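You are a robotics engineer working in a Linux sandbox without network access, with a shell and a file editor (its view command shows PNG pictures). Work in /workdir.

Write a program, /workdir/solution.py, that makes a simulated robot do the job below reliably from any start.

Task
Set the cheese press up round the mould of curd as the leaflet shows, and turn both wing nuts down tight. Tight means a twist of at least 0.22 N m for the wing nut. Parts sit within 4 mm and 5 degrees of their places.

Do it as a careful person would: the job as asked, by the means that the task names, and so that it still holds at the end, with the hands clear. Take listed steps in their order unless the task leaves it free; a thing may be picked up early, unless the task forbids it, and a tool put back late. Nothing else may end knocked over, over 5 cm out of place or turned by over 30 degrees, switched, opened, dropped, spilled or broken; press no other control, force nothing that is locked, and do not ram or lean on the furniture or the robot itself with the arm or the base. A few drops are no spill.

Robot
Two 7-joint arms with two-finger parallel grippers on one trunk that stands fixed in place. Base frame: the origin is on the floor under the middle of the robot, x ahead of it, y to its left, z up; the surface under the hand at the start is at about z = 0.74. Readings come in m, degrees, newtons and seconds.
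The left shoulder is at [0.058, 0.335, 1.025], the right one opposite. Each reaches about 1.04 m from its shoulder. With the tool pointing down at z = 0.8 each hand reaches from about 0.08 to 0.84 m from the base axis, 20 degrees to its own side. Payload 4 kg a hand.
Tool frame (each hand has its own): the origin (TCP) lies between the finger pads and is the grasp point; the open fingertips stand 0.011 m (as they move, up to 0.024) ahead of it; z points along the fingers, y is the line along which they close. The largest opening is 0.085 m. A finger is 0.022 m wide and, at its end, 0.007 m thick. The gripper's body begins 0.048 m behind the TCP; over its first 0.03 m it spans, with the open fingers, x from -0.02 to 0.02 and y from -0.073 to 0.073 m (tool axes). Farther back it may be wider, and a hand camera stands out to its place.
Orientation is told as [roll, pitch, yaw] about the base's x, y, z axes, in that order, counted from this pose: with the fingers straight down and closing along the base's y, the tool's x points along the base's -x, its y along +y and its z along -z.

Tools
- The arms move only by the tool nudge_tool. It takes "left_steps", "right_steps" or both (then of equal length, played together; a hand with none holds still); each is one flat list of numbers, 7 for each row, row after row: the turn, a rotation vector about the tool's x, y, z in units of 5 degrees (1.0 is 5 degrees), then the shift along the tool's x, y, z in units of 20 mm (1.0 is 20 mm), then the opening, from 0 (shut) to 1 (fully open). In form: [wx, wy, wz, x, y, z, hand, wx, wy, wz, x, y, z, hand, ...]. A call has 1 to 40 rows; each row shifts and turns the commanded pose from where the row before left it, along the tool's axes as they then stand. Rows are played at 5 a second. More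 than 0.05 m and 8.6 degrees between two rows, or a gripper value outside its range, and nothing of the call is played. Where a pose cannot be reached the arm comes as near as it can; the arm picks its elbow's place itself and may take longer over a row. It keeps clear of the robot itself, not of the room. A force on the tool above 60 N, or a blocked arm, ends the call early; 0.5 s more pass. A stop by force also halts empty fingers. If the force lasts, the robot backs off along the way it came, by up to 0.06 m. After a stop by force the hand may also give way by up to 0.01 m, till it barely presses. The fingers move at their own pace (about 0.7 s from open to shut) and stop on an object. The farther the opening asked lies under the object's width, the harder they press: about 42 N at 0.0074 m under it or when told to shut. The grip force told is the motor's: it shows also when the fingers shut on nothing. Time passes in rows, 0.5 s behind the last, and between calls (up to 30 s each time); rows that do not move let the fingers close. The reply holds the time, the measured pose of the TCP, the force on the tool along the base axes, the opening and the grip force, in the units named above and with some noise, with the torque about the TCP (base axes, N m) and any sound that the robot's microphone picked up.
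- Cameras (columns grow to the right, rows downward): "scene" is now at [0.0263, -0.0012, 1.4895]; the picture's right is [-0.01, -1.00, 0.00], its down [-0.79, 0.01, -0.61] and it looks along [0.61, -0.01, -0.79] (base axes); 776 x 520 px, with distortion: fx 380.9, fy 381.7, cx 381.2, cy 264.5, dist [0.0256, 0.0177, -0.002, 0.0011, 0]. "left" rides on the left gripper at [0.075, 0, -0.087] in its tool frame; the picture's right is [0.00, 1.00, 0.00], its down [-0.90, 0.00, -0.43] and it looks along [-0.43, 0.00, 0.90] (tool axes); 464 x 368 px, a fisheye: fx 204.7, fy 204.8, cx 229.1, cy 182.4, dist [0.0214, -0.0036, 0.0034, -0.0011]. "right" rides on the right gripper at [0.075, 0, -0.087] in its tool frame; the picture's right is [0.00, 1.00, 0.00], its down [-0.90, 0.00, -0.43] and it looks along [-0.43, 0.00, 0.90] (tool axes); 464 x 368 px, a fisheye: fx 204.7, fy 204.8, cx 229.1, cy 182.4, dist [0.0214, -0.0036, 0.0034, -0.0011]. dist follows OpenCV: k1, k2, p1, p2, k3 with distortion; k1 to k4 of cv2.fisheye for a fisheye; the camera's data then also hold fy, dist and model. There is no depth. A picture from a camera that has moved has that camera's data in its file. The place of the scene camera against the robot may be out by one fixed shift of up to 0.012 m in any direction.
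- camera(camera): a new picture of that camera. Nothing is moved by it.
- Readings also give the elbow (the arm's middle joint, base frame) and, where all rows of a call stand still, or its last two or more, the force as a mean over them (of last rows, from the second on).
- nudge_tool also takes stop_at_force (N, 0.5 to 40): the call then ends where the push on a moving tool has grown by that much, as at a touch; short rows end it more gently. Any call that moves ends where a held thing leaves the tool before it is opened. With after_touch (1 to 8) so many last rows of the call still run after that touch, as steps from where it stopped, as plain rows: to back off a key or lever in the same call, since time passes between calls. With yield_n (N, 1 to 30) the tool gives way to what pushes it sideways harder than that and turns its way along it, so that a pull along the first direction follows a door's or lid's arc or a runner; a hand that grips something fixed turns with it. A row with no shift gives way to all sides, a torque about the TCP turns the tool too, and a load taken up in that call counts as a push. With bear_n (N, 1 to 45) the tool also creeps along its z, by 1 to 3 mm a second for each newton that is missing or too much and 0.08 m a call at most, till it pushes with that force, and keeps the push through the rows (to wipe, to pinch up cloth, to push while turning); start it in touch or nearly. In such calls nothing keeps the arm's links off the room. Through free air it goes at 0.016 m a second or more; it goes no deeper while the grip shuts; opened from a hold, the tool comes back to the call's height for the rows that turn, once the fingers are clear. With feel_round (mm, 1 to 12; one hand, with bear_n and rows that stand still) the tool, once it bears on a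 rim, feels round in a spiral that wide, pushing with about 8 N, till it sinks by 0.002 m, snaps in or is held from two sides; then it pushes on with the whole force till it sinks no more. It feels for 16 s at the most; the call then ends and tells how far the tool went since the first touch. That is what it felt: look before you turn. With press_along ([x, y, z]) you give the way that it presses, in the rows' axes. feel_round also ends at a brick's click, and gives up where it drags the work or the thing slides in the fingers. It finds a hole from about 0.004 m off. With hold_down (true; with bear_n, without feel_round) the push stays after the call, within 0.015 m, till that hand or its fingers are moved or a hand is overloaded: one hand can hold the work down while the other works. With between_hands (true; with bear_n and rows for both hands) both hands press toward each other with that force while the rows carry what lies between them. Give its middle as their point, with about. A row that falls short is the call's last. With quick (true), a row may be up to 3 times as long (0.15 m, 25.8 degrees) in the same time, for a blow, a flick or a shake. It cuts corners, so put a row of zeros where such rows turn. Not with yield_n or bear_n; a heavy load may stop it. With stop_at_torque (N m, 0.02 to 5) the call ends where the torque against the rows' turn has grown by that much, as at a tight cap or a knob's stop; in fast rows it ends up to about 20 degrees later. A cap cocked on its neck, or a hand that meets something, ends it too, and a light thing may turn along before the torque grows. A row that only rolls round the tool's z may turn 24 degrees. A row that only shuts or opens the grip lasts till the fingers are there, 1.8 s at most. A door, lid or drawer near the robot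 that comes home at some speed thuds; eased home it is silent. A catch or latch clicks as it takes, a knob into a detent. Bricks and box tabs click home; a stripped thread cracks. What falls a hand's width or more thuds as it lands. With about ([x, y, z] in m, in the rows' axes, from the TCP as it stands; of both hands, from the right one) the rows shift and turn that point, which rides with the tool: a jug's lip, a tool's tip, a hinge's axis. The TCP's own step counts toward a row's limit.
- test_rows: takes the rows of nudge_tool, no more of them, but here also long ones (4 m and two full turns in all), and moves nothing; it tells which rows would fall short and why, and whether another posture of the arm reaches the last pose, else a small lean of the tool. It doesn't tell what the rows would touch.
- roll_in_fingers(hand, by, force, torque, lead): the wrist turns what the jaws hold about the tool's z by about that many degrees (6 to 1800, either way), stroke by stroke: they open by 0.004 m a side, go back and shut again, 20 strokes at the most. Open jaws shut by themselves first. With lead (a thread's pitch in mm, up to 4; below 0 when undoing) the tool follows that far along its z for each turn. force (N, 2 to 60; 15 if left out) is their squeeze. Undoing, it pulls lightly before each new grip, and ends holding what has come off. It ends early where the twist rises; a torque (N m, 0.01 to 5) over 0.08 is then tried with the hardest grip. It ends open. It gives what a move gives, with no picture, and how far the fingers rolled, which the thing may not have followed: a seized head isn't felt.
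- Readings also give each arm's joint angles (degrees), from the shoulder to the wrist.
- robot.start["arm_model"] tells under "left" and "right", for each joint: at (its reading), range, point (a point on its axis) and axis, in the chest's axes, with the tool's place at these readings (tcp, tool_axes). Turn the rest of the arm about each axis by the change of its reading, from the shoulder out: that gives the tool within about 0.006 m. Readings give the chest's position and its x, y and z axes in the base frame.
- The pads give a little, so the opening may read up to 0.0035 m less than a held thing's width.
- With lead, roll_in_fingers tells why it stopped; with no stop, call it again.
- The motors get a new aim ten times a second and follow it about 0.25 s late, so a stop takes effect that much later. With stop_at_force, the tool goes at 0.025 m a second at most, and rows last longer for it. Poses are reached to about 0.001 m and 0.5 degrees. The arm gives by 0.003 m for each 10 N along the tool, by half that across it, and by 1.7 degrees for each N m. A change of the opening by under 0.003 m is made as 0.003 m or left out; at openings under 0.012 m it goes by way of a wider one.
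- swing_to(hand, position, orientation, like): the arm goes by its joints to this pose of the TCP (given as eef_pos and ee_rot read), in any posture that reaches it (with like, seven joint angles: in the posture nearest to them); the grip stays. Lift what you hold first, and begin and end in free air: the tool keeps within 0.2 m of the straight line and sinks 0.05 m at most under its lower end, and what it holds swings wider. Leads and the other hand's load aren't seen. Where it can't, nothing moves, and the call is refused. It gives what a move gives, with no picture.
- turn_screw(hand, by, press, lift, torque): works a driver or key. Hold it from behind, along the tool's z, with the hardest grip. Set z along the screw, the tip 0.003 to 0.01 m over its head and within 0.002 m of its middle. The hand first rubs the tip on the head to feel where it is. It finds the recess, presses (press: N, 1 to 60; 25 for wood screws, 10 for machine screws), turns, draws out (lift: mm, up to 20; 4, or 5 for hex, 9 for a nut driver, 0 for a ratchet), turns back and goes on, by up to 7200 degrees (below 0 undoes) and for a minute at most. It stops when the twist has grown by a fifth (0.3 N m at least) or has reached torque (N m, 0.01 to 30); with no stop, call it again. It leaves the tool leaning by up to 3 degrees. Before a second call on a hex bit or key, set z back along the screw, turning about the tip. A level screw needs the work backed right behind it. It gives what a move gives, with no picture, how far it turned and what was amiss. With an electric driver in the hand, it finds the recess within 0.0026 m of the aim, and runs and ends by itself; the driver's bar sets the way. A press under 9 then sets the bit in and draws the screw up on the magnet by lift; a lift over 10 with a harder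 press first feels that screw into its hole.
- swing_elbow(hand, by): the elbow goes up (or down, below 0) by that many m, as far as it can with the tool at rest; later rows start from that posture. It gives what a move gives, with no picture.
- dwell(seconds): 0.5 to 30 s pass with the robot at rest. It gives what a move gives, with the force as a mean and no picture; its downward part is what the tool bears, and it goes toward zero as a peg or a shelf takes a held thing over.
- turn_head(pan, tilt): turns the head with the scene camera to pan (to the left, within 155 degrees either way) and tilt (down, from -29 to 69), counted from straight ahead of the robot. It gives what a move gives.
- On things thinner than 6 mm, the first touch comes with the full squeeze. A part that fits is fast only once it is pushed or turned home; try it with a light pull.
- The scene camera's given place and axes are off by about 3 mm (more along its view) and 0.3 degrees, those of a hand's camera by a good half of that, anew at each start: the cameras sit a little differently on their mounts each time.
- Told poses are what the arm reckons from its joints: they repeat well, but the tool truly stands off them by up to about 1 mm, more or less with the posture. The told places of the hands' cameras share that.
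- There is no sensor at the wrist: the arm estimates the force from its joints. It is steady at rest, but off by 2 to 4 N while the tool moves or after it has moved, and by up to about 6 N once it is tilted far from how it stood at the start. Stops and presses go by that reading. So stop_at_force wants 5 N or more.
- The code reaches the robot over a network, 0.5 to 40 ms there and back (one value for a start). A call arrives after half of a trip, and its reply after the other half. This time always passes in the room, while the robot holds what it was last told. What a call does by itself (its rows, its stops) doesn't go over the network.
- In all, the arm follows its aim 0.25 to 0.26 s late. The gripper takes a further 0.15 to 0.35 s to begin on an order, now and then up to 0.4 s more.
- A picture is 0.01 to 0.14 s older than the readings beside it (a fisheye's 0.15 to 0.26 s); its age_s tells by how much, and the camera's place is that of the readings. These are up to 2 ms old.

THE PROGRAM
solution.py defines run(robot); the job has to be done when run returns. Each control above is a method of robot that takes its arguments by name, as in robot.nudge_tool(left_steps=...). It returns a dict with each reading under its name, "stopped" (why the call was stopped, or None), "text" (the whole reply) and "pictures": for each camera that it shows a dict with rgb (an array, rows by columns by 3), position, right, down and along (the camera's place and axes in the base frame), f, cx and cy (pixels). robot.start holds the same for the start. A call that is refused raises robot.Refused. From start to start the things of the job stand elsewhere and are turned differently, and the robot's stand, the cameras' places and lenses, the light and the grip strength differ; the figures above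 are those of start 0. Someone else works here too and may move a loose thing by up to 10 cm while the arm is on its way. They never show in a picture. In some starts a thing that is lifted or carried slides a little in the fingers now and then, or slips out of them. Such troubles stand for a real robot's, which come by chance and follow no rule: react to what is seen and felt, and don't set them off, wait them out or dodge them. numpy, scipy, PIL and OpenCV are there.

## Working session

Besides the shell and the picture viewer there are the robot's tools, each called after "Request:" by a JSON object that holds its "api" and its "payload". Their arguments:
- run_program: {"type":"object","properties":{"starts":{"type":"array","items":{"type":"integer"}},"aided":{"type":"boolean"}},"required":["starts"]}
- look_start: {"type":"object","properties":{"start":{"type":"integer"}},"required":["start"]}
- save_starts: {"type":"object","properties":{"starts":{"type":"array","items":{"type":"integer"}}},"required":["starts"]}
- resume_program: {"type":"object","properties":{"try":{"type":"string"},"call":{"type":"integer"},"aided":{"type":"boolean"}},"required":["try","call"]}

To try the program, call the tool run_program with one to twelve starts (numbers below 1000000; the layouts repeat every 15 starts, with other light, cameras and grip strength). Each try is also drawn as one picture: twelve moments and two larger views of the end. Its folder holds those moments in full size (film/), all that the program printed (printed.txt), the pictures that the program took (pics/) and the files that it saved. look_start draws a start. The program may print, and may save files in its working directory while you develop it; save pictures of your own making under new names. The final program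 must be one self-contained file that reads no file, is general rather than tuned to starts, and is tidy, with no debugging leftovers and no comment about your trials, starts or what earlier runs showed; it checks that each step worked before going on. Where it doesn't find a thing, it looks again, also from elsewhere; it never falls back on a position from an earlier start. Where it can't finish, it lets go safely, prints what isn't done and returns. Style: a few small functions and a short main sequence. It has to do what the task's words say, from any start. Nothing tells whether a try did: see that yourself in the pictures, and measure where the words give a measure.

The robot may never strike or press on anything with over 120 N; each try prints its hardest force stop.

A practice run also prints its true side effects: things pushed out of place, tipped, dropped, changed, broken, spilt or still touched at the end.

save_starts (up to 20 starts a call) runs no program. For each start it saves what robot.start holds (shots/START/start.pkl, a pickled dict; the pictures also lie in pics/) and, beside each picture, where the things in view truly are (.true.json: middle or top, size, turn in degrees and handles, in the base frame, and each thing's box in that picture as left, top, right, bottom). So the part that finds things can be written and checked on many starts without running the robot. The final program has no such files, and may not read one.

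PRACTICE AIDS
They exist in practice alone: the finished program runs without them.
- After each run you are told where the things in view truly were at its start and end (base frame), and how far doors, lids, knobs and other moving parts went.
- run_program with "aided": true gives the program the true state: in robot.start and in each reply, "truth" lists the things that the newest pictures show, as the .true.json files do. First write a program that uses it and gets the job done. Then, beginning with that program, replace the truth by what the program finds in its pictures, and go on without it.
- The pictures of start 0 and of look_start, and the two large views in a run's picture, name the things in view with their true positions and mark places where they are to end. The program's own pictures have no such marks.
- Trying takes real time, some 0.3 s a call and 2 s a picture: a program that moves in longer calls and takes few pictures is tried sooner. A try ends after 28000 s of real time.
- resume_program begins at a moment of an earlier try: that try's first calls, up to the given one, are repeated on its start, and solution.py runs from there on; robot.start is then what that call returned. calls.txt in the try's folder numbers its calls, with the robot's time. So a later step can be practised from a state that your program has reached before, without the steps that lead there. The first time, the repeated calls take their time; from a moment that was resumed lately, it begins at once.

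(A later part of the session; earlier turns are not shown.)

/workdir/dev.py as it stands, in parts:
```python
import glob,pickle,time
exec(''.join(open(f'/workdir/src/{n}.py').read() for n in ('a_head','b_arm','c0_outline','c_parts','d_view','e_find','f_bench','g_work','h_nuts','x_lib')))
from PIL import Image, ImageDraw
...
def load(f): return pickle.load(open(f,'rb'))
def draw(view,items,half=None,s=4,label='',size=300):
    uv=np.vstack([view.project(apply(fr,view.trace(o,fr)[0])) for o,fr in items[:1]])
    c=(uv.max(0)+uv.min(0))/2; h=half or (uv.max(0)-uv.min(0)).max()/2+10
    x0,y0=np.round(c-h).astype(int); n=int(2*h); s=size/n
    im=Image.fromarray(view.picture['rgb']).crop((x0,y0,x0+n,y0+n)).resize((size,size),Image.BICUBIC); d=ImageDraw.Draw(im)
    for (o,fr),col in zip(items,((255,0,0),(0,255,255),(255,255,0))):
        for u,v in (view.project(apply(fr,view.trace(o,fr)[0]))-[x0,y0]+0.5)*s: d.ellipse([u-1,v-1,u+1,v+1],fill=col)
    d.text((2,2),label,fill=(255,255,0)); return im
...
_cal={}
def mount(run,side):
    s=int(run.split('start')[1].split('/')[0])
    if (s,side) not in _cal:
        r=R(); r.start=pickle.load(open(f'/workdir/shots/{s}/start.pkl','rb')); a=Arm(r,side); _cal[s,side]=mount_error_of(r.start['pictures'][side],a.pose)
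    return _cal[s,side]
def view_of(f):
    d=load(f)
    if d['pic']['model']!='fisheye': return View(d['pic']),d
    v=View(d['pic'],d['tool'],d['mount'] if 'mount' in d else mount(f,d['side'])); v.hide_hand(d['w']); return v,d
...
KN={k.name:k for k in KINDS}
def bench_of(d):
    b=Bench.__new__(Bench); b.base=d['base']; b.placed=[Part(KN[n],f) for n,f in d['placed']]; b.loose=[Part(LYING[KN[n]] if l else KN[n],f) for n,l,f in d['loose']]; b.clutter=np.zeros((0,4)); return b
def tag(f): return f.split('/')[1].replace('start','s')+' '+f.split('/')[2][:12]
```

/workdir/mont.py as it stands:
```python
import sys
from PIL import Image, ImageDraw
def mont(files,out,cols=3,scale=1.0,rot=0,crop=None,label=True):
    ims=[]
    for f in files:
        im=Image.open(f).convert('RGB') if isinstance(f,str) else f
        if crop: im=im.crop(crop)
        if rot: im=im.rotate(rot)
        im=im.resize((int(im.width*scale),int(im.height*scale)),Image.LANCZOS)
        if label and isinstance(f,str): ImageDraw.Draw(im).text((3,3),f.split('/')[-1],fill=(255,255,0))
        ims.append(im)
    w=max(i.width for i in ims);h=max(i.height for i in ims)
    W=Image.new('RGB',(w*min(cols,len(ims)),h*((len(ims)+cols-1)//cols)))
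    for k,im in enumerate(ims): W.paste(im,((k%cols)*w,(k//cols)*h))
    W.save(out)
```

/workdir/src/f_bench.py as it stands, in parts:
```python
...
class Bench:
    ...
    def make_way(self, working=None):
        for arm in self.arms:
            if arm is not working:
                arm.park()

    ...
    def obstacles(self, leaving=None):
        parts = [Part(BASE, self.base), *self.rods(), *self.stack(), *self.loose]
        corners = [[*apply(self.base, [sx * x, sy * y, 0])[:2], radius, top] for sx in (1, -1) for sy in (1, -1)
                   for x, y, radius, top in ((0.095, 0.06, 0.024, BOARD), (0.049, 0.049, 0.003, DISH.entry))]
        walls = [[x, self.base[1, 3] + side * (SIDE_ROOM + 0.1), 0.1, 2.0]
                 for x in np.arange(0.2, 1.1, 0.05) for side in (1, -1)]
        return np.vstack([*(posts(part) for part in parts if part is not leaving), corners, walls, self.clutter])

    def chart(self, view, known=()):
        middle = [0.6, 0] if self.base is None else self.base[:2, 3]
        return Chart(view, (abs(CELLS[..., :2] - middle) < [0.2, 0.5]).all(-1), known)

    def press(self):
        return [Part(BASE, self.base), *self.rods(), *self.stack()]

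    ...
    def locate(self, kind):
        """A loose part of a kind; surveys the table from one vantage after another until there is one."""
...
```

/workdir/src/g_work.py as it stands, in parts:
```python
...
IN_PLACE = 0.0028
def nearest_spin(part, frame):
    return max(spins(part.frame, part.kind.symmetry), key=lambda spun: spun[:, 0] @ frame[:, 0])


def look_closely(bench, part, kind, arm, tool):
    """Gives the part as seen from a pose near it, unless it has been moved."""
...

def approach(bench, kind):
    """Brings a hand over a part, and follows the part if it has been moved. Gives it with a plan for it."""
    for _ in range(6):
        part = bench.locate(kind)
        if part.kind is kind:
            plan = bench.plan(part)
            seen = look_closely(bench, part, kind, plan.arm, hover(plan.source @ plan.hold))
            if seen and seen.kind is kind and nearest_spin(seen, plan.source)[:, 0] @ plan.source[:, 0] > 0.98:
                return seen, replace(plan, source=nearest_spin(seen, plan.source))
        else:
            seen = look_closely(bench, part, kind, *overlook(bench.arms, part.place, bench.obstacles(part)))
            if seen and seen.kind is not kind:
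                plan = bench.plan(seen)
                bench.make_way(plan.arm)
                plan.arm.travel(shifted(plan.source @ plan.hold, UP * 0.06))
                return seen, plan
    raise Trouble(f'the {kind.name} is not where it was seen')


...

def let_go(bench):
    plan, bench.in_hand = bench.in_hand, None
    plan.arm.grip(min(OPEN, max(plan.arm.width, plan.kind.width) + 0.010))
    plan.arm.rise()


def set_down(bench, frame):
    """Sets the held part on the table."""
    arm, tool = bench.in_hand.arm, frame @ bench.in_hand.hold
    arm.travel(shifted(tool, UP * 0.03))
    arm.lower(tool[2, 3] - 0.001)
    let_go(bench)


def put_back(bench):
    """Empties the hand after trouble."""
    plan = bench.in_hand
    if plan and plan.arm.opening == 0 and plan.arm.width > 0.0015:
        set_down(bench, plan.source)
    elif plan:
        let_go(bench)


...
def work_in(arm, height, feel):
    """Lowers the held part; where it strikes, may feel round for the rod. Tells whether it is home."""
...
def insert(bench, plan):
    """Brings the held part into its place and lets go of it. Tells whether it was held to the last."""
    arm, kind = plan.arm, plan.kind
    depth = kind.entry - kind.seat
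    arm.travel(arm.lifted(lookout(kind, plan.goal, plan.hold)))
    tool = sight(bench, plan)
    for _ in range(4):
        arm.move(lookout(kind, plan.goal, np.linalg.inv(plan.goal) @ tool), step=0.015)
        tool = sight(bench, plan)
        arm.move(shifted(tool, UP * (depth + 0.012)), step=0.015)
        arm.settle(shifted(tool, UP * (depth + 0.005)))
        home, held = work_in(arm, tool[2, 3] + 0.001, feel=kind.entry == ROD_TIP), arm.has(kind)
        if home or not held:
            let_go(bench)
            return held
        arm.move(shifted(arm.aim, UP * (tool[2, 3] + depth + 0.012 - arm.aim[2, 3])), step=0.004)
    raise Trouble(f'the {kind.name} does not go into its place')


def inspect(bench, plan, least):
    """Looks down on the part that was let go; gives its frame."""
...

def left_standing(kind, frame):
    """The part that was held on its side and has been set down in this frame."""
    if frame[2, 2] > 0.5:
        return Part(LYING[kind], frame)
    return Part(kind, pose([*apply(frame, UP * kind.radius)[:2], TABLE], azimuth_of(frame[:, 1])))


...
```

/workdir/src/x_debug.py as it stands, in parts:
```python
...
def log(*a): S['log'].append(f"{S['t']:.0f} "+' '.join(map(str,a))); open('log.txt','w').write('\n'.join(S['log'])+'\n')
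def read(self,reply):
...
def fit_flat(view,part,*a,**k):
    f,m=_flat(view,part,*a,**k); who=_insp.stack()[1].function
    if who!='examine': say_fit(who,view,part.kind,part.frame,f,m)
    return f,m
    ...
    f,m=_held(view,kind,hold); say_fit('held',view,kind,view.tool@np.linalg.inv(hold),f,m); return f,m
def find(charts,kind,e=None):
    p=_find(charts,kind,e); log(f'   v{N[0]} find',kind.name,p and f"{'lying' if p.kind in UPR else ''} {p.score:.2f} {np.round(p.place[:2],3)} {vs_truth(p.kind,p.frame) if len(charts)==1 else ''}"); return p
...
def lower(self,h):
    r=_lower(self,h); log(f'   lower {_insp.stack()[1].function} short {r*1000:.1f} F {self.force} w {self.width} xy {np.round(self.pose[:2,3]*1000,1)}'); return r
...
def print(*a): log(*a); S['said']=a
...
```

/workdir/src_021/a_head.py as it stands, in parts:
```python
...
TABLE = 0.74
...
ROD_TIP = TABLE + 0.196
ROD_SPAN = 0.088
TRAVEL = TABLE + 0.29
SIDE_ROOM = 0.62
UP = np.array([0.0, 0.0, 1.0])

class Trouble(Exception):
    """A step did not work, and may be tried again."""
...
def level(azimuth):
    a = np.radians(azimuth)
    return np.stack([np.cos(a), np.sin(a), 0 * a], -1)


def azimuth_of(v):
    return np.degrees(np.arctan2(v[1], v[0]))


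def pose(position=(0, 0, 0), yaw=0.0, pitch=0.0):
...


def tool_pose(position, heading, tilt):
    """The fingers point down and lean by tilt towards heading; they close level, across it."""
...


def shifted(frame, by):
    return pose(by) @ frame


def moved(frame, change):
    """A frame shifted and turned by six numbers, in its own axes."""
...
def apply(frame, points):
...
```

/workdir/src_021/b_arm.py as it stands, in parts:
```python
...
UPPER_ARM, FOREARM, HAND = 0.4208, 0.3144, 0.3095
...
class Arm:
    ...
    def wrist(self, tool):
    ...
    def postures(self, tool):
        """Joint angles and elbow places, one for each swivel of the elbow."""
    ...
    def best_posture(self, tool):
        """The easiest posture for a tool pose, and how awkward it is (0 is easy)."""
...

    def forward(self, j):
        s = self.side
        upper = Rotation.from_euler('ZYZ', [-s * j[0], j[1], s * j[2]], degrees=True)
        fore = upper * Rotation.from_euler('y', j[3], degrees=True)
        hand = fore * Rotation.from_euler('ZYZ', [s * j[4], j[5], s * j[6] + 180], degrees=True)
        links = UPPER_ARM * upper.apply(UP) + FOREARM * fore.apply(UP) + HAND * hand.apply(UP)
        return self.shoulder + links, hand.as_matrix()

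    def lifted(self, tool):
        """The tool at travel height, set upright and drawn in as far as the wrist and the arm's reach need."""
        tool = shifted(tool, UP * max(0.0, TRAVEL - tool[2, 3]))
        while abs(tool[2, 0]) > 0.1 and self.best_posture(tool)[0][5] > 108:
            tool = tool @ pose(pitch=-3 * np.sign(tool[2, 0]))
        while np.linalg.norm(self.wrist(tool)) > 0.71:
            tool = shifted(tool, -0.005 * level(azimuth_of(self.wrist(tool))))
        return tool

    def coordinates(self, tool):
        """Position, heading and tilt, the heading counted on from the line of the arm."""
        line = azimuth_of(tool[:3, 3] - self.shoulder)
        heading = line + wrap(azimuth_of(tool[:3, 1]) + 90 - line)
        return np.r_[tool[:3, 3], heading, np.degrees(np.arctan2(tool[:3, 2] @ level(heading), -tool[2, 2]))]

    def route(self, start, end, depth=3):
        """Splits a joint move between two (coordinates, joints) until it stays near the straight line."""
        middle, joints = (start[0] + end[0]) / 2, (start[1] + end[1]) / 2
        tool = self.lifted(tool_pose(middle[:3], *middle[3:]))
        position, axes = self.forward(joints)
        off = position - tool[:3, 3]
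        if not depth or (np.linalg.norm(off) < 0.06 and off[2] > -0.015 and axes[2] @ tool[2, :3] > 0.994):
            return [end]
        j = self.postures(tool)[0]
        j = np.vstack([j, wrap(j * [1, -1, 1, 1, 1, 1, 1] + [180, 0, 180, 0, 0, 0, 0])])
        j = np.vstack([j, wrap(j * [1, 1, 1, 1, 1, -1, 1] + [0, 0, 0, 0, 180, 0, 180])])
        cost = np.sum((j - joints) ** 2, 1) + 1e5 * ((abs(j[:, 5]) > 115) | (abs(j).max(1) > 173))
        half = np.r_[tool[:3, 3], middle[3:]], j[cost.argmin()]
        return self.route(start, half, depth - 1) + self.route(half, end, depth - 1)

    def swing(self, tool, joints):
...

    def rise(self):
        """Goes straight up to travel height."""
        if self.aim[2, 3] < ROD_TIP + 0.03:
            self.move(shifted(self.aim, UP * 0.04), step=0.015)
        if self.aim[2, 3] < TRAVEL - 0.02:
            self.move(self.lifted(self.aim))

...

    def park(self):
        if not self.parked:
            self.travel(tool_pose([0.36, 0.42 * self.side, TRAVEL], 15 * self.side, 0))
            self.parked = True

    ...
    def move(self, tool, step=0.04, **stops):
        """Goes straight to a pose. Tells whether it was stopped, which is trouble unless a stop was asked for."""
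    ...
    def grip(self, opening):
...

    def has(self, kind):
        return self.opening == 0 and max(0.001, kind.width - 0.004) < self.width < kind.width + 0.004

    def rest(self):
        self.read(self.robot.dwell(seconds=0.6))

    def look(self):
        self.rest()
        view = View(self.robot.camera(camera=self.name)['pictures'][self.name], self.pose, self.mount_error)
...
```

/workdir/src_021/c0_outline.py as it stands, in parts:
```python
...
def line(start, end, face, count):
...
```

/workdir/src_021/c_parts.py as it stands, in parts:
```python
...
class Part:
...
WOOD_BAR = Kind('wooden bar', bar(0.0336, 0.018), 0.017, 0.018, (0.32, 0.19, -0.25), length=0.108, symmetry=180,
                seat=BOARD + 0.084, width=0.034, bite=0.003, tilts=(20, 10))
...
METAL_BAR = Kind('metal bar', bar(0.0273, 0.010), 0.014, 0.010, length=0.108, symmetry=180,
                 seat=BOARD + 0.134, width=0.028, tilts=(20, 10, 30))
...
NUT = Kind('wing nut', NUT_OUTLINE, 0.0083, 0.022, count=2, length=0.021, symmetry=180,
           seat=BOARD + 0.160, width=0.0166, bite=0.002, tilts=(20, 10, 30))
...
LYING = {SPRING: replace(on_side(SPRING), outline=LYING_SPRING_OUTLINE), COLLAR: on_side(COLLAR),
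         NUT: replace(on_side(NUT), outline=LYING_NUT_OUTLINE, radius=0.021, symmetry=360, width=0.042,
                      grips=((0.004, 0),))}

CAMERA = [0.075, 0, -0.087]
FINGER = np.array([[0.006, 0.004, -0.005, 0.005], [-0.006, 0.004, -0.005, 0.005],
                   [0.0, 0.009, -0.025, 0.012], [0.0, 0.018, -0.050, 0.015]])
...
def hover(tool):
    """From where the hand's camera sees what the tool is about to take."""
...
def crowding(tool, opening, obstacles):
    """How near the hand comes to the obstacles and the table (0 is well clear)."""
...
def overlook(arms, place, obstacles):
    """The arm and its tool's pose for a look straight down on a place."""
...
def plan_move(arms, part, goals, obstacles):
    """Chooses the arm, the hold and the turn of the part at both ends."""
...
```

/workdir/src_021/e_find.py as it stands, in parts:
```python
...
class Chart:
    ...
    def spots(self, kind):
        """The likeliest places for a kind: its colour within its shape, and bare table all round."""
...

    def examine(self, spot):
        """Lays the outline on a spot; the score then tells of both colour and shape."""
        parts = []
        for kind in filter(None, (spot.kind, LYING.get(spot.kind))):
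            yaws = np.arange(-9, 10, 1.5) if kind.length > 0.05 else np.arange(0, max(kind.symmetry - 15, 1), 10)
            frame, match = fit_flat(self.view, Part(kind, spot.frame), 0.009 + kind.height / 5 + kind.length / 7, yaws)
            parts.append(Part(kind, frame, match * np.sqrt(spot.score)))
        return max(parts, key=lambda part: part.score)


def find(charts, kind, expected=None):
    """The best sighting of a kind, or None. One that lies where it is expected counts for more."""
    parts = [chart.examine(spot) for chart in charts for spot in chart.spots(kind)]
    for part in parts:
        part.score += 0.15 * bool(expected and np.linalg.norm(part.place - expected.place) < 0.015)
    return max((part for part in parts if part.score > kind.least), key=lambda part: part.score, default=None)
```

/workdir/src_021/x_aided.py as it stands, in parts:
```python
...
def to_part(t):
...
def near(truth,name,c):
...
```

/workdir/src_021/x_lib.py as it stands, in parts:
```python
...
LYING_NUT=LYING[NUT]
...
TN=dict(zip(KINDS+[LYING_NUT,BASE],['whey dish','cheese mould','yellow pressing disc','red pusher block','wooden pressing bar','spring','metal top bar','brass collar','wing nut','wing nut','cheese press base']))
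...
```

View /workdir/pics/a.png

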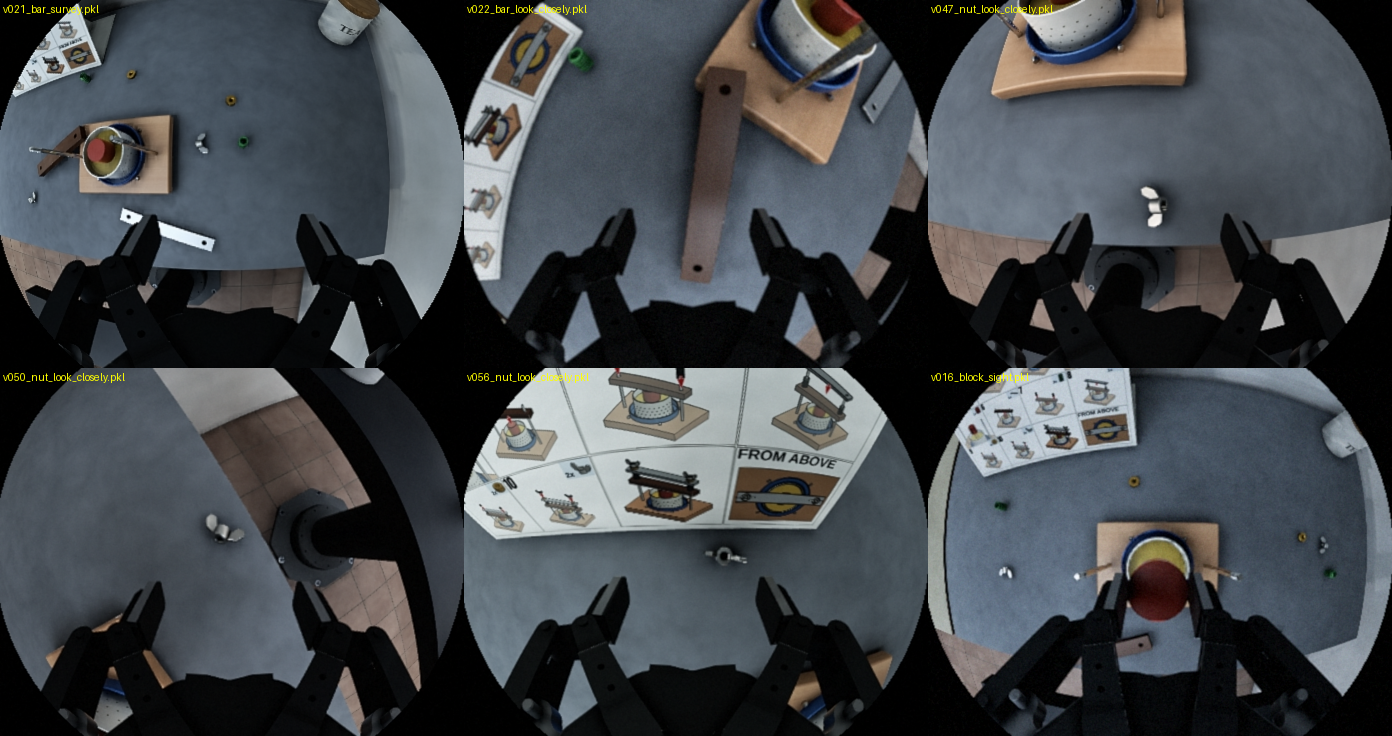

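```bash
cd /workdir && cat > w8.py <<'E'
exec(open('dev.py').read())
import sys
ims=[]
for f in sum([sorted(glob.glob(g)) for g in sys.argv[1].split(',')],[]):
    v,d=view_of(f); t=near(d['truth'],'wing nut',d['source'][:3,3])
    p=to_part(t); fr,m=fit_flat(v,Part(LYING_NUT,pose([*t['centre'][:2],TABLE])),0.012,np.arange(0,345,10))
    print(tag(f),f'{m:.2f}',round(azimuth_of(fr[:,0])),{k:t[k] for k in t if k not in('name','box')})
    ims.append(draw(v,[(LYING_NUT.outline[::3],fr)],half=32,label=tag(f)[4:14],size=280))
mont(ims,'pics/a.png',5)
E
python3 w8.py 'runs/022_start4/v04[3479]*,runs/022_start4/v048*,runs/022_start4/v05[0134]*,runs/022_start47/v055*' | cut -c1-330; grep -n "lying" runs/022_start{2,3,47,52}/log.txt | grep -v nut | cut -c1-170; grep -c "missed" runs/022*/log.txt
```

```text
022_s4 v043_nut_loo 0.69 165 {'centre': [0.74, -0.251, 0.748], 'size': [0.042, 0.017, 0.022], 'yaw': -105.0, 'tilt': 90, 'foot_top_z': [0.74, 0.757]}
022_s4 v044_nut_loo 0.69 88 {'centre': [0.728, 0.306, 0.748], 'size': [0.042, 0.017, 0.022], 'yaw': 178.0, 'tilt': 90, 'foot_top_z': [0.74, 0.757]}
022_s4 v047_nut_loo 0.53 96 {'centre': [0.403, -0.134, 0.748], 'size': [0.042, 0.017, 0.022], 'yaw': 12.0, 'tilt': 123, 'foot_top_z': [0.735, 0.761]}
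022_s4 v049_nut_loo 0.57 138 {'centre': [0.405, -0.154, 0.748], 'size': [0.042, 0.017, 0.022], 'yaw': 48.0, 'tilt': 90, 'foot_top_z': [0.734, 0.762]}
022_s4 v048_nut_loo 0.74 139 {'centre': [0.405, -0.154, 0.748], 'size': [0.042, 0.017, 0.022], 'yaw': 48.0, 'tilt': 90, 'foot_top_z': [0.734, 0.762]}
022_s4 v050_nut_loo 0.43 -140 {'centre': [0.392, -0.187, 0.748], 'size': [0.042, 0.017, 0.022], 'yaw': 123.0, 'tilt': 123, 'foot_top_z': [0.735, 0.761]}
022_s4 v051_nut_loo 0.64 -119 {'centre': [0.774, 0.27, 0.748], 'size': [0.042, 0.017, 0.022], 'yaw': -32.0, 'tilt': 90, 'foot_top_z': [0.734, 0.762]}
022_s4 v053_nut_loo 0.47 -149 {'centre': [0.392, -0.187, 0.748], 'size': [0.042, 0.017, 0.022], 'yaw': 123.0, 'tilt': 123, 'foot_top_z': [0.735, 0.761]}
022_s4 v054_nut_loo 0.42 -148 {'centre': [0.389, -0.19, 0.748], 'size': [0.042, 0.017, 0.022], 'yaw': 121.0, 'tilt': 123, 'foot_top_z': [0.735, 0.761]}
022_s47 v055_nut_loo 0.68 112 {'centre': [0.833, 0.133, 0.748], 'size': [0.042, 0.017, 0.022], 'yaw': 24.0, 'tilt': 90, 'foot_top_z': [0.734, 0.762]}
runs/022_start2/log.txt:131:542    v38 find spring lying 0.31 [ 0.676 -0.2  ] 
runs/022_start2/log.txt:137:557    v39 find spring lying 0.54 [ 0.673 -0.204] err [-4.3 -1.4  0.5] truetilt 90
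runs/022_start47/log.txt:94:423    v29 find spring lying 0.31 [ 0.466 -0.16 ] 
runs/022_start47/log.txt:100:440    v30 find spring lying 0.60 [ 0.474 -0.156] err [-5.   1.5  0.5] truetilt 90
runs/022_start10/log.txt:0
runs/022_start11/log.txt:0
runs/022_start12/log.txt:1
runs/022_start13/log.txt:0
runs/022_start14/log.txt:1
runs/022_start2/log.txt:1
runs/022_start3/log.txt:6
runs/022_start38/log.txt:0
runs/022_start4/log.txt:4
runs/022_start46/log.txt:0
runs/022_start47/log.txt:8
runs/022_start52/log.txt:0
```

View /workdir/pics/a.png

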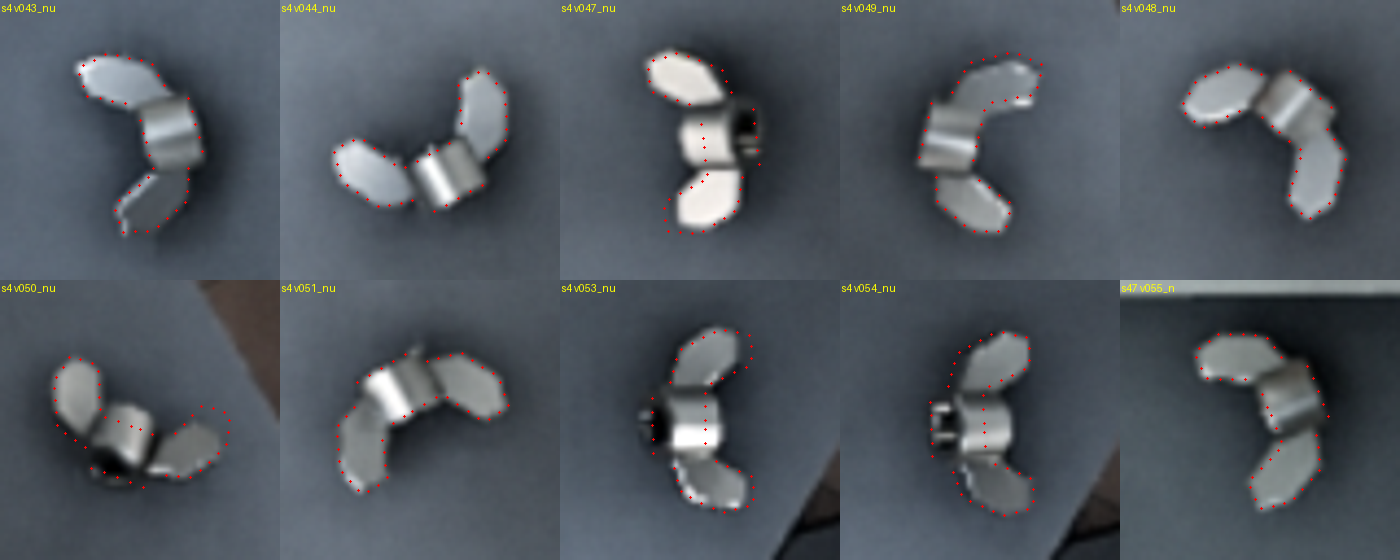

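```bash
cd /workdir && for s in 12 14 2 3; do echo == $s; grep -B4 "missed" runs/022_start$s/log.txt | grep -v "^--" | cut -c1-130; done | head -70; python3 - <<'E'
import pickle,glob
for f in sorted(glob.glob('/workdir/runs/022_start3/v*nut_look*'))+sorted(glob.glob('/workdir/runs/022_start52/v*nut_look*')):
    d=pickle.load(open(f,'rb')); print(f[-34:-12],[(t['centre'][:2],t['tilt'],t['foot_top_z']) for t in d['truth'] if t['name']=='wing nut' and abs(t['centre'][0]-d['source'][0,3])+abs(t['centre'][1]-d['source'][1,3])<0.1])
E
```

```text
== 12
359 PLACED spring [ 89.4  -0.1 132. ]
359 plan spring left cost 0 from [ 0.59 -0.11] h -0 tilt 25 to [ 0.71 -0.03] h -75 tilt 25
376    v27 find spring  0.70 [ 0.598 -0.108] err [-0.2  0.1  0. ] truetilt 0
382    lower pick_up short 0.3 F [ 1.2 -1.1 -0.6] w 0.0387 xy [ 594.2 -107.9]
388 Trying again: the fingers missed the spring.
== 14
202 PLACED pressing disc [-0.8 -0.6 68. ]
202 plan pusher block right cost 0 from [ 0.83 -0.07] h -0 tilt 25 to [0.66 0.  ] h -0 tilt 25
218    v15 find pusher block  0.78 [ 0.835 -0.07 ] err [-1.1 -1.2  0. ] truetilt 0
224    lower pick_up short 0.8 F [0.5 0.2 2.1] w 0.0612 xy [830.3 -69.9]
230 Trying again: the fingers missed the pusher block.
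== 2
351 PLACED pusher block [ 1.9 -0.7 78. ]
351 plan wooden bar right cost 0 from [0.42 0.14] h 96 tilt 20 to [ 0.61 -0.05] h 90 tilt 20
361    v26 find wooden bar  0.59 [0.419 0.143] err [-1.8 -0.2  0. ] truetilt 0 yaw 0.5
367    lower pick_up short -0.1 F [2.2 0.5 1.6] w 0.054 xy [419.  138.4]
373 Trying again: the fingers missed the wooden bar.
== 3
793    lower set_down short 0.6 F [-1.4  0.8  4.1] w 0.0416 xy [554.4 320.8]
823    v51 find wing nut lying 0.73 [0.551 0.322] err [ 0.6 -0.7  0.3] truetilt 90
823 plan wing nut left cost 9 from [0.54 0.32] h -179 tilt -30 to [0.55 0.3 ] h 75 tilt 60
856    lower pick_up short -0.7 F [ 0.1 -1.7  0.2] w 0.0624 xy [541.4 322.4]
862 Trying again: the fingers missed the wing nut.
887    v52 find wing nut lying 0.78 [0.584 0.318] err [0.2 0.2 0.3] truetilt 90
906    v53 find wing nut lying 0.88 [0.585 0.318] err [0.6 0.3 0.3] truetilt 90
906 plan wing nut left cost 3 from [0.58 0.31] h -139 tilt -38 to [0.58 0.3 ] h 75 tilt 52
931    lower pick_up short -0.5 F [ 2.2 -1.1 -0.2] w 0.0616 xy [575.9 310.2]
938 Trying again: the fingers missed the wing nut.
1156    v64 find wing nut lying 0.52 [0.624 0.349] 
1168    v65 find wing nut lying 0.61 [0.62  0.358] err [1.8 1.4 0.3] truetilt 123
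1168 plan wing nut left cost 3 from [0.63 0.37] h 50 tilt -30 to [0.62 0.34] h 105 tilt 60
1182    lower pick_up short -0.4 F [-0.9  1.  -2.2] w 0.0624 xy [625.9 365.2]
1188 Trying again: the fingers missed the wing nut.
1194    v66 find wing nut lying 0.50 [0.62  0.343] err [0.5 0.9 0.3] truetilt 90
1201    v67 find wing nut lying 0.56 [0.62  0.343] err [0.9 0.9 0.3] truetilt 90
1201 plan wing nut left cost 16 from [0.63 0.35] h 15 tilt -30 to [0.62 0.33] h 105 tilt 60
1217    lower pick_up short -0.4 F [-1.5 -0.2 -0.1] w 0.0616 xy [628.6 345.2]
1223 Trying again: the fingers missed the wing nut.
1231    v68 find wing nut lying 0.48 [0.585 0.371] err [-1.2  1.3  0.3] truetilt 90
1240    v69 find wing nut lying 0.62 [0.585 0.371] err [-0.8  1.4  0.3] truetilt 90
1240 plan wing nut left cost 4 from [0.58 0.38] h 111 tilt -30 to [0.58 0.35] h 75 tilt 60
1256    lower pick_up short -1.3 F [-0.2 -0.4 -3. ] w 0.0624 xy [581.7 379.8]
1262 Trying again: the fingers missed the wing nut.
1270    v70 find wing nut lying 0.63 [0.604 0.359] err [0.1 1.4 0.3] truetilt 90
1277    v71 find wing nut lying 0.78 [0.603 0.36 ] err [-0.8  1.6  0.3] truetilt 90
1277 plan wing nut left cost 4 from [0.6  0.37] h 82 tilt -30 to [0.6  0.34] h 75 tilt 60
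1293    lower pick_up short -1.3 F [-2.1 -0.2 -0.9] w 0.0628 xy [604.1 368.3]
1299 Trying again: the fingers missed the wing nut.
2_start3/v048_nut_look [([0.623, 0.416], 90, [0.74, 0.757])]
2_start3/v049_nut_look []
2_start3/v050_nut_look [([0.838, -0.042], 90, [0.74, 0.757])]
2_start3/v051_nut_look [([0.55, 0.323], 90, [0.734, 0.762])]
2_start3/v052_nut_look [([0.584, 0.318], 90, [0.734, 0.762])]
2_start3/v053_nut_look [([0.584, 0.318], 90, [0.734, 0.762])]
2_start3/v054_nut_look [([0.618, 0.357], 123, [0.735, 0.761])]
2_start3/v055_nut_look [([0.543, 0.45], 123, [0.735, 0.761])]
2_start3/v056_nut_look [([0.543, 0.45], 123, [0.735, 0.761])]
2_start3/v057_nut_look [([0.671, 0.25], 123, [0.735, 0.761])]
2_start3/v058_nut_look [([0.674, 0.265], 0, [0.74, 0.762])]
2_start3/v059_nut_look [([0.674, 0.265], 0, [0.74, 0.762])]
2_start3/v065_nut_look [([0.618, 0.357], 123, [0.735, 0.761])]
2_start3/v066_nut_look [([0.619, 0.342], 90, [0.734, 0.762])]
2_start3/v067_nut_look [([0.619, 0.342], 90, [0.734, 0.762])]
2_start3/v068_nut_look [([0.586, 0.37], 90, [0.734, 0.762])]
2_start3/v069_nut_look [([0.586, 0.37], 90, [0.734, 0.762])]
2_start3/v070_nut_look [([0.604, 0.358], 90, [0.734, 0.762])]
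2_start3/v071_nut_look [([0.604, 0.358], 90, [0.734, 0.762])]
2_start3/v072_nut_look [([0.593, 0.333], 0, [0.74, 0.762])]
2_start3/v073_nut_look [([0.593, 0.333], 0, [0.74, 0.762])]
_start52/v052_nut_look [([0.729, 0.242], 90, [0.74, 0.757])]
_start52/v053_nut_look [([0.729, 0.243], 0, [0.74, 0.762])]
_start52/v054_nut_look [([0.568, -0.36], 90, [0.74, 0.757])]
_start52/v055_nut_look [([0.568, -0.359], 0, [0.74, 0.762])]
_start52/v061_nut_look [([0.749, -0.07], 90, [0.734, 0.762])]
_start52/v064_nut_look [([0.802, -0.26], 123, [0.735, 0.761])]
_start52/v065_nut_look [([0.795, -0.252], 0, [0.74, 0.762])]
```

```bash
cd /workdir && python3 - <<'E'
import re,glob,numpy as np
for f in sorted(glob.glob('runs/02[02]*/log.txt')):
    for l in open(f):
        m=re.search(r'held (.*) m ([\d.]+) vis [\d.]+ moved \[(.*?)\] tilt ([\d.]+) err \[(.*?)\] truetilt (\d+)',l)
        if m:
            mv=np.array(m[3].split(),float); er=np.array(m[5].split(),float)
            if np.abs(mv).max()>3.5 or np.abs(er).max()>3.2 or int(m[6])>3: print(f[5:16],l.strip()[:140])
E
cat tplan.py; grep -c . runs/022_start2/calls.txt; awk '{n[$4]++; d[$4]+=$2-t; t=$2} END{for(k in n) print k,n[k],d[k]/n[k]}' runs/022_start2/calls.txt
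```

```text
020_start2/ 320    v26 held wooden bar m 0.55 vis 0.63 moved [-0.  -0.3 -0.8] tilt 0.8 err [-0.2 -2.1  3.3] truetilt 1 yaw 0.1
020_start2/ 516    v38 held metal bar m 0.64 vis 0.68 moved [ 0.2  0.3 -3.6] tilt 0.3 err [0.1 0.5 1. ] truetilt 0 yaw 0.2
020_start2/ 518    v39 held metal bar m 0.68 vis 0.67 moved [ 0.1  0.  -3.6] tilt 0.1 err [0.3 0.6 0.8] truetilt 0 yaw 0.2
020_start2/ 829    v57 held wing nut m 0.29 vis 0.98 moved [-0.1  5.3 -0.1] tilt 0.1 err [-0.7  4.3 -0.8] truetilt 0 yaw -5.2
020_start3/ 134    v8 held cheese mould m 0.80 vis 0.71 moved [-1.   6.6  0.3] tilt 4.7 err [0.6 0.9 0.7] truetilt 4
020_start3/ 138    v9 held cheese mould m 0.81 vis 0.69 moved [-1.8  6.3  0.2] tilt 0.4 err [-0.2  1.3  1.4] truetilt 0
020_start36 679    v37 held spring m 0.52 vis 0.95 moved [ 0.3 -1.2  0.1] tilt 0.9 err [ 0.5  0.4 -0.4] truetilt 180
020_start36 682    v38 held spring m 0.51 vis 0.95 moved [ 0.4 -1.   0.1] tilt 0.1 err [ 0.7  0.7 -0.1] truetilt 179
020_start41 186    v8 held cheese mould m 0.81 vis 0.70 moved [-1.4  5.5 -1. ] tilt 4.6 err [-0.7 -1.  -1.1] truetilt 5
020_start41 190    v9 held cheese mould m 0.83 vis 0.71 moved [-1.6  5.5 -1.5] tilt 0.0 err [-0.7 -1.1 -1. ] truetilt 1
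022_start10 74    v4 held whey dish m 0.68 vis 0.67 moved [ 1.2  1.  -2.4] tilt 4.5 err [ 2.1 -0.2  1.2] truetilt 4
022_start10 135    v9 held cheese mould m 0.83 vis 0.70 moved [-1.   4.  -1.7] tilt 3.2 err [ 0.9  0.  -0. ] truetilt 3
022_start13 228    v16 held pusher block m 0.37 vis 0.86 moved [ 7.3  0.  -0. ] tilt 0.3 err [ 6.7 -0.4 17.8] truetilt 0
022_start3/ 536    v36 held metal bar m 0.76 vis 0.67 moved [-0.2  1.  -1.2] tilt 1.1 err [ 0.5 -0.4  3.6] truetilt 1 yaw 0.2
022_start38 339    v24 held spring m 0.47 vis 0.93 moved [-0.  -3.8  0.3] tilt 0.5 err [-0.5 -2.  -0.1] truetilt 0
022_start38 342    v25 held spring m 0.47 vis 0.93 moved [ 0.1 -3.6  0.2] tilt 0.2 err [-0.8 -1.8  0.1] truetilt 0
022_start52 242    v18 held pressing disc m 0.47 vis 0.74 moved [ 4.1  0.2 -0.3] tilt 0.1 err [-0.1 -0.7  1.1] truetilt 0
022_start52 246    v19 held pressing disc m 0.58 vis 0.74 moved [4.7 0.2 0.2] tilt 0.1 err [0.7 0.1 1.9] truetilt 0
exec(open('dev.py').read())
import json,sys
for s in range(15):
    T={}
    for f in glob.glob(f'shots/{s}/pics/*.true.json'):
        d=json.load(open(f)); L=d if isinstance(d,list) else d.get('things',d)
        for t in L: T[(t['name'],tuple(t['centre']))]=t
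    T=list(T.values())
    if s==5: T.append(dict(name='cheese press base',centre=[.71,-.05,0],yaw=-90))
    class R: start=pickle.load(open(f'shots/{s}/start.pkl','rb'))
    W=Bench(R); b=[t for t in T if t['name']=='cheese press base'][0]; W.base=pose([*b['centre'][:2],TABLE],b['yaw']); W.loose=[p for p in map(to_part,T) if p]
    out=[]; t0=time.time()
    for kind in ORDER:
        while (ps:=[p for p in W.loose if p.kind.name==kind.name]):
            p=ps[-1]
            try: pl=W.plan(p)
            except Trouble: out.append(kind.name[-4:]+' NONE'); continue
            c=pl.arm.coordinates(pl.source@pl.hold); d=pl.arm.coordinates(pl.goal@pl.hold)
            out.append(f"{kind.name[-3:]}{'L'*(p.kind is LYING_NUT)} {pl.arm.name[0]}{pl.cost:.0f}/{c[4]:.0f}")
            W.loose.remove(p)
            if p.kind is LYING_NUT: W.loose.append(left_standing(kind,pl.goal))
            else: W.placed.append(Part(kind,np.linalg.inv(W.base)@pl.goal))
    f=[fork_pose(W,p) for p in W.placed if p.kind is NUT]
    print(s,round(time.time()-t0),W.base[:2,3],round(b['yaw']),' | '.join(out),[(a.name[0],round(np.degrees(np.arccos(-m[2,2])))) for a,m in f])
930
camera 74 0.00810811
swing_to 151 3.11126
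dwell 85 1.11765
nudge_tool 620 1.83016
```

```bash
cd /workdir && cat > sub.py <<'E'
def sub(f,a,b):
    f='/workdir/src/'+f+'.py'; s=open(f).read(); assert s.count(a)==1,(f,a,s.count(a)); open(f,'w').write(s.replace(a,b))
def between(f,a,b,new):
    f='/workdir/src/'+f+'.py'; s=open(f).read(); i=s.index(a); j=s.index(b,i) if b else len(s); open(f,'w').write(s[:i]+new+s[j:])
E
python3 - <<'E'
from sub import *
b='b_arm'
between(b,"    def forward(self, j):","    def coordinates(",'''    def forward(self, j):
        s = self.side
        upper = Rotation.from_euler('ZYZ', [-s * j[0], j[1], s * j[2]], degrees=True)
        fore = upper * Rotation.from_euler('y', j[3], degrees=True)
        hand = fore * Rotation.from_euler('ZYZ', [s * j[4], j[5], s * j[6] + 180], degrees=True)
        links = UPPER_ARM * upper.apply(UP) + FOREARM * fore.apply(UP) + HAND * hand.apply(UP)
        return moved(pose(self.shoulder + links), np.r_[0, 0, 0, hand.as_rotvec()])

    def lifted(self, tool, height=TRAVEL):
        """The tool raised to a height, set upright and drawn in as far as the wrist and the arm's reach need."""
        tool = shifted(tool, UP * max(0.0, height - tool[2, 3]))
        while abs(tool[2, 0]) > 0.1 and self.best_posture(tool)[0][5] > 108:
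            tool = tool @ pose(pitch=-3 * np.sign(tool[2, 0]))
        while np.linalg.norm(self.wrist(tool)) > 0.71:
            tool = shifted(tool, -0.005 * level(azimuth_of(self.wrist(tool))))
        return tool

''')
between(b,"    def route(self","        j = self.postures(tool)[0]",'''    def route(self, start, end, height, depth=4):
        """Splits a joint move between two (coordinates, joints) until it stays near the straight line."""
        middle, joints = (start[0] + end[0]) / 2, (start[1] + end[1]) / 2
        tool = self.lifted(tool_pose(middle[:3], *middle[3:]), height)
        off = self.forward(joints) - tool
        leeway = (height - TABLE) / 5
        if not depth or (np.linalg.norm(off[:, 3]) < leeway and off[2, 3] > -0.015 and np.linalg.norm(off[2, :3]) < 0.11):
            return [end]
''')
sub(b,"return self.route(start, half, depth - 1) + self.route(half, end, depth - 1)","return self.route(start, half, height, depth - 1) + self.route(half, end, height, depth - 1)")
between(b,"    def rise(self):","    def park(self)",'''    def rise(self, height=TRAVEL):
        """Goes straight up to a height, slowly at first."""
        if self.aim[2, 3] < min(ROD_TIP + 0.03, height - 0.02):
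            self.move(shifted(self.aim, UP * 0.04), step=0.015)
        if self.aim[2, 3] < height - 0.02:
            self.move(self.lifted(self.aim, height))

    def passes(self, stops, obstacles):
        """Whether the hand stays clear on its way through some (coordinates, joints)."""
        joints = [self.joints] + [joints for _, joints in stops]
        tools = [self.forward(j) for a, b in zip(joints, joints[1:]) for j in np.linspace(a, b, 6)]
        return all(tool[2, 3] > TABLE + 0.035 and crowding(tool, 0.06, obstacles) < 0.1 for tool in tools)

    def travel(self, tool, obstacles=None):
        """Goes up, over and down to a pose: at travel height, or as low as given obstacles allow."""
        self.parked = False
        for height in [TRAVEL] if obstacles is None else [*LOW_WAYS, TRAVEL]:
            self.rise(height)
            over = self.lifted(tool, height)
            start = self.coordinates(self.aim), self.joints
            stops = self.route(start, (self.coordinates(over), self.best_posture(over)[0]), height)
            if height == TRAVEL or self.passes(stops, obstacles):
                break
        for place, joints in stops:
            self.swing(tool_pose(place[:3], *place[3:]), joints)
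        self.move(tool, step=0.025)

''')
sub('a_head',"TRAVEL = TABLE + 0.29\n","TRAVEL = TABLE + 0.29\nLOW_WAYS = TABLE + np.array([0.055, 0.09, 0.15])\n")
sub(b,'''    def has(self, kind):
        return self.opening == 0 and max(0.001, kind.width - 0.004) < self.width < kind.width + 0.004
''','''    def has(self, kind):
        return self.opening == 0 and max(0.001, kind.width - 0.004) < self.width < kind.width + 0.004

    def is_empty(self):
        if self.opening == 0:
            self.grip(0)
        return self.opening > 0 or self.width < 0.0015
''')
c='c_parts'
sub(c,'''
CAMERA = [''','''WINGS = replace(LYING[NUT], symmetry=180, width=0.024, gap=0, bite=0.0101, grips=((0, 0),), tilts=(0,), stood=None)

CAMERA = [''')
sub(c,"                      grips=((0.004, 0),))}\nWINGS","                      grips=((0.004, 0),))}\nWINGS")
g='g_work'
between(g,"def approach(","def let_go(",'''def press_level(bench, nut):
    """A lying nut may rest on one wing or on both: the fingertips press the wings level and draw them to its foot."""
    plan = plan_move(bench.arms, Part(WINGS, nut.frame), [nut.frame], bench.obstacles(nut))
    if plan and plan.cost < 300:
        arm, tool = plan.arm, plan.source @ plan.hold
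        bench.make_way(arm)
        arm.opening = WINGS.width
        arm.travel(shifted(tool, UP * 0.025))
        arm.lower(tool[2, 3] - 0.002)
        drawn = -0.008 * nut.frame[:3, 0]
        arm.move(shifted(tool, drawn - UP * 0.003), step=0.002)
        arm.move(shifted(arm.aim, UP * 0.008), step=0.001)
        nut.frame = shifted(nut.frame, drawn / 2)


def look_down(bench, part, kind):
    return look_closely(bench, part, kind, *overlook(bench.arms, part.place, bench.obstacles(part)))


def approach(bench, kind):
    """Brings a hand over a part, and follows the part if it has been moved. Gives it with a plan for it."""
    for _ in range(6):
        part = bench.locate(kind)
        if part.kind is kind:
            plan = bench.plan(part)
            seen = look_closely(bench, part, kind, plan.arm, hover(plan.source @ plan.hold))
            if seen and seen.kind is kind and nearest_spin(seen, plan.source)[:, 0] @ plan.source[:, 0] > 0.98:
                return seen, replace(plan, source=nearest_spin(seen, plan.source))
            continue
        seen = look_down(bench, part, kind)
        if seen and seen.kind is LYING[NUT]:
            press_level(bench, seen)
            seen = look_down(bench, seen, kind)
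        if seen and seen.kind is not kind:
            plan = bench.plan(seen)
            bench.make_way(plan.arm)
            plan.arm.travel(shifted(plan.source @ plan.hold, UP * 0.06))
            return seen, plan
    raise Trouble(f'the {kind.name} is not where it was seen')


def pick_up(bench, plan, frame):
    arm, kind, tool = plan.arm, plan.kind, frame @ plan.hold
    bench.in_hand, arm.opening = plan, kind.width + kind.gap
    arm.move(shifted(tool, UP * 0.035), step=0.015)
    if arm.lower(tool[2, 3]) > 0.003:
        raise Trouble(f'something is in the way beside the {kind.name}')
    arm.grip(0)
    if not arm.has(kind):
        let_go(bench)
        raise Trouble(f'the fingers missed the {kind.name}')
    arm.rise(TRAVEL if kind.stood is None else LOW_WAYS[0])


''')
sub(g,"    arm.travel(shifted(tool, UP * 0.03))\n    arm.lower(tool[2, 3] - 0.001)","    arm.travel(shifted(tool, UP * 0.03), bench.obstacles())\n    arm.lower(tool[2, 3] - 0.001)")
sub(g,'''    if plan and plan.arm.opening == 0 and plan.arm.width > 0.0015:
        set_down(bench, plan.source)
    elif plan:
        let_go(bench)
''','''    if plan and plan.arm.is_empty():
        let_go(bench)
    elif plan:
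        set_down(bench, plan.source)
''')
sub(g,'''    """Brings the held part into its place and lets go of it. Tells whether it was held to the last."""''','''    """Brings the held part into its place."""''')
sub(g,'''        home, held = work_in(arm, tool[2, 3] + 0.001, feel=kind.entry == ROD_TIP), arm.has(kind)
        if home or not held:
            let_go(bench)
            return held
''','''        home = work_in(arm, tool[2, 3] + 0.001, feel=kind.entry == ROD_TIP)
        if not arm.has(kind):
            raise Trouble(f'the {kind.name} slipped out of the fingers')
        if home:
            return
''')
between(g,"def mount(","def left_standing(",'''def deliver(bench, plan):
    """Leaves the held part in its place and gives its frame. One that slips out right above may land there too."""
    least = 0.28
    try:
        insert(bench, plan)
    except Trouble:
        if not plan.arm.is_empty() or np.linalg.norm((plan.goal @ plan.hold - plan.arm.pose)[:2, 3]) > 0.012:
            raise
        least = 0.42
    let_go(bench)
    return inspect(bench, plan, least)


def mount(bench, plan):
    """Sets the held part on the press; one that is not held in place by a rod is set again if it sits askew."""
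    for last in (False, False, True):
        frame = deliver(bench, plan)
        if last or plan.kind.entry == ROD_TIP or np.linalg.norm((frame - plan.goal)[:2, 3]) < IN_PLACE:
            return bench.placed.append(Part(plan.kind, np.linalg.inv(bench.base) @ frame))
        plan.arm.move(plan.arm.lifted(frame @ plan.hold))
        pick_up(bench, plan, frame)


''')
e='e_find'
between(e,"    def examine(","def find(",'''    def examine(self, spot):
        """Lays the outline on a spot; the score then tells of both colour and shape."""
        parts = []
        for part in ways_to_lie(spot):
            kind = part.kind
            yaws = np.arange(-9, 10, 1.5) if kind.length > 0.05 else np.arange(0, max(kind.symmetry - 15, 1), 10)
            frame, match = fit_flat(self.view, part, 0.009 + kind.height / 5 + kind.length / 7, yaws)
            parts.append(Part(kind, frame, part.score * match * np.sqrt(spot.score)))
        return max(parts, key=lambda part: part.score)


def ways_to_lie(spot):
    """How a part may lie on a spot: as it should, on its side, or for a bar with one end propped up."""
    kind = spot.kind
    ways = [Part(way, spot.frame) for way in (kind, LYING.get(kind)) if way]
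    if kind in (WOOD_BAR, METAL_BAR):
        ways += [Part(kind, spot.frame @ pose(UP * kind.length * np.sin(np.radians(abs(pitch))), 0, pitch), 0.85)
                 for pitch in (-13, -9, -5, 5, 9, 13)]
    return ways


''')
E
cat > w9.py <<'E'
exec(open('dev.py').read())
import sys
ims=[]
for f in sum([sorted(glob.glob(g)) for g in sys.argv[1].split(',')],[]):
    v,d=view_of(f); kind=KN[d['kind']]; b=bench_of(d)
    part=min(b.loose,key=lambda p:np.linalg.norm(p.place-d['source'][:3,3])); b.loose.remove(part)
    t0=time.time(); c=b.chart(v,b.press()+b.loose); sp=c.spots(kind); ex=[c.examine(s) for s in sp]
    t=near(d['truth'],TN[kind],part.place)
    print(tag(f),round(time.time()-t0,1),[(round(float(s.score),2),round(float(e.score),2),np.round((apply(e.frame,UP*kind.height/2)-t['centre'])*1000,1),round(np.degrees(np.arcsin(e.frame[2,0])))) for s,e in zip(sp,ex)],t['tilt'])
    if ex: ims.append(draw(v,[(ex[0].kind.outline,ex[0].frame)],size=300))
if ims: mont(ims[:10],'pics/a.png',5)
E
python3 w9.py 'runs/022_start10/v02[25]*,runs/022_start1[124]/v*bar_look*,runs/022_start4*/v*bar_look*'
```

```text
022_s10 v022_bar_loo 4.5 [(0.7, 0.39, array([0.9, 0.5, 0.9]), -9), (0.35, 0.13, array([-283.6, -119.4,  -17. ]), 0)] 9
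022_s10 v025_bar_loo 4.4 [(0.7, 0.38, array([0.9, 0.3, 0.9]), -9), (0.35, 0.14, array([-283.6, -123.6,  -17. ]), 0)] 9
022_s11 v022_bar_loo 5.8 [(0.69, 0.44, array([0. , 1.1, 0. ]), 0), (0.42, 0.15, array([-99.6, 159.8,  29.1]), 13)] 0
022_s11 v034_bar_loo 4.0 [(0.65, 0.65, array([1.2, 0.1, 0. ]), 0), (0.48, 0.05, array([  59.4, -246.4,    0. ]), 0)] 0
022_s12 v019_bar_loo 5.6 [(0.85, 0.48, array([-1.2, -0.9,  0. ]), 0), (0.46, 0.14, array([-86.7,  35.2,   0. ]), 0)] 0
022_s12 v034_bar_loo 3.9 [(0.67, 0.65, array([-0.2, -1.5,  0. ]), 0), (0.46, 0.1, array([  81.1, -286.2,   24.7]), 13)] 0
022_s14 v021_bar_loo 5.7 [(0.69, 0.48, array([-0.4, -1.8,  0. ]), 0), (0.46, 0.15, array([-87.8, 133.7,   8.8]), 5)] 0
022_s14 v033_bar_loo 4.6 [(0.65, 0.68, array([-1.5, -0.3,  0. ]), 0), (0.46, 0.03, array([ 150.1, -183.9,   25.3]), 13)] 0
022_s4 v019_bar_loo 5.1 [(0.64, 0.49, array([-0.6,  0.7,  0. ]), 0), (0.41, 0.14, array([-147.2,  173. ,    0. ]), 0)] 0
022_s4 v031_bar_loo 4.2 [(0.61, 0.67, array([ 0.1, -0.2,  0. ]), 0), (0.48, 0.03, array([  89.4, -217.8,   14.4]), 9)] 0
022_s46 v019_bar_loo 5.8 [(0.68, 0.48, array([0.4, 0. , 0. ]), 0), (0.54, 0.14, array([-73., 133.,   0.]), 0)] 0
022_s46 v031_bar_loo 5.2 [(0.73, 0.6, array([-1.5,  0.2,  0. ]), 0), (0.49, 0.22, array([ 21.3, 135.9,   0. ]), 0)] 0
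022_s47 v019_bar_loo 5.5 [(0.72, 0.43, array([-1.5, -0.3,  0. ]), 0), (0.48, 0.11, array([-74.3, 114.9,   0. ]), 0)] 0
022_s47 v035_bar_loo 4.2 [(0.69, 0.7, array([-0.1, -0.2,  0. ]), 0), (0.47, 0.03, array([  74.3, -243. ,   24.3]), 13)] 0
```

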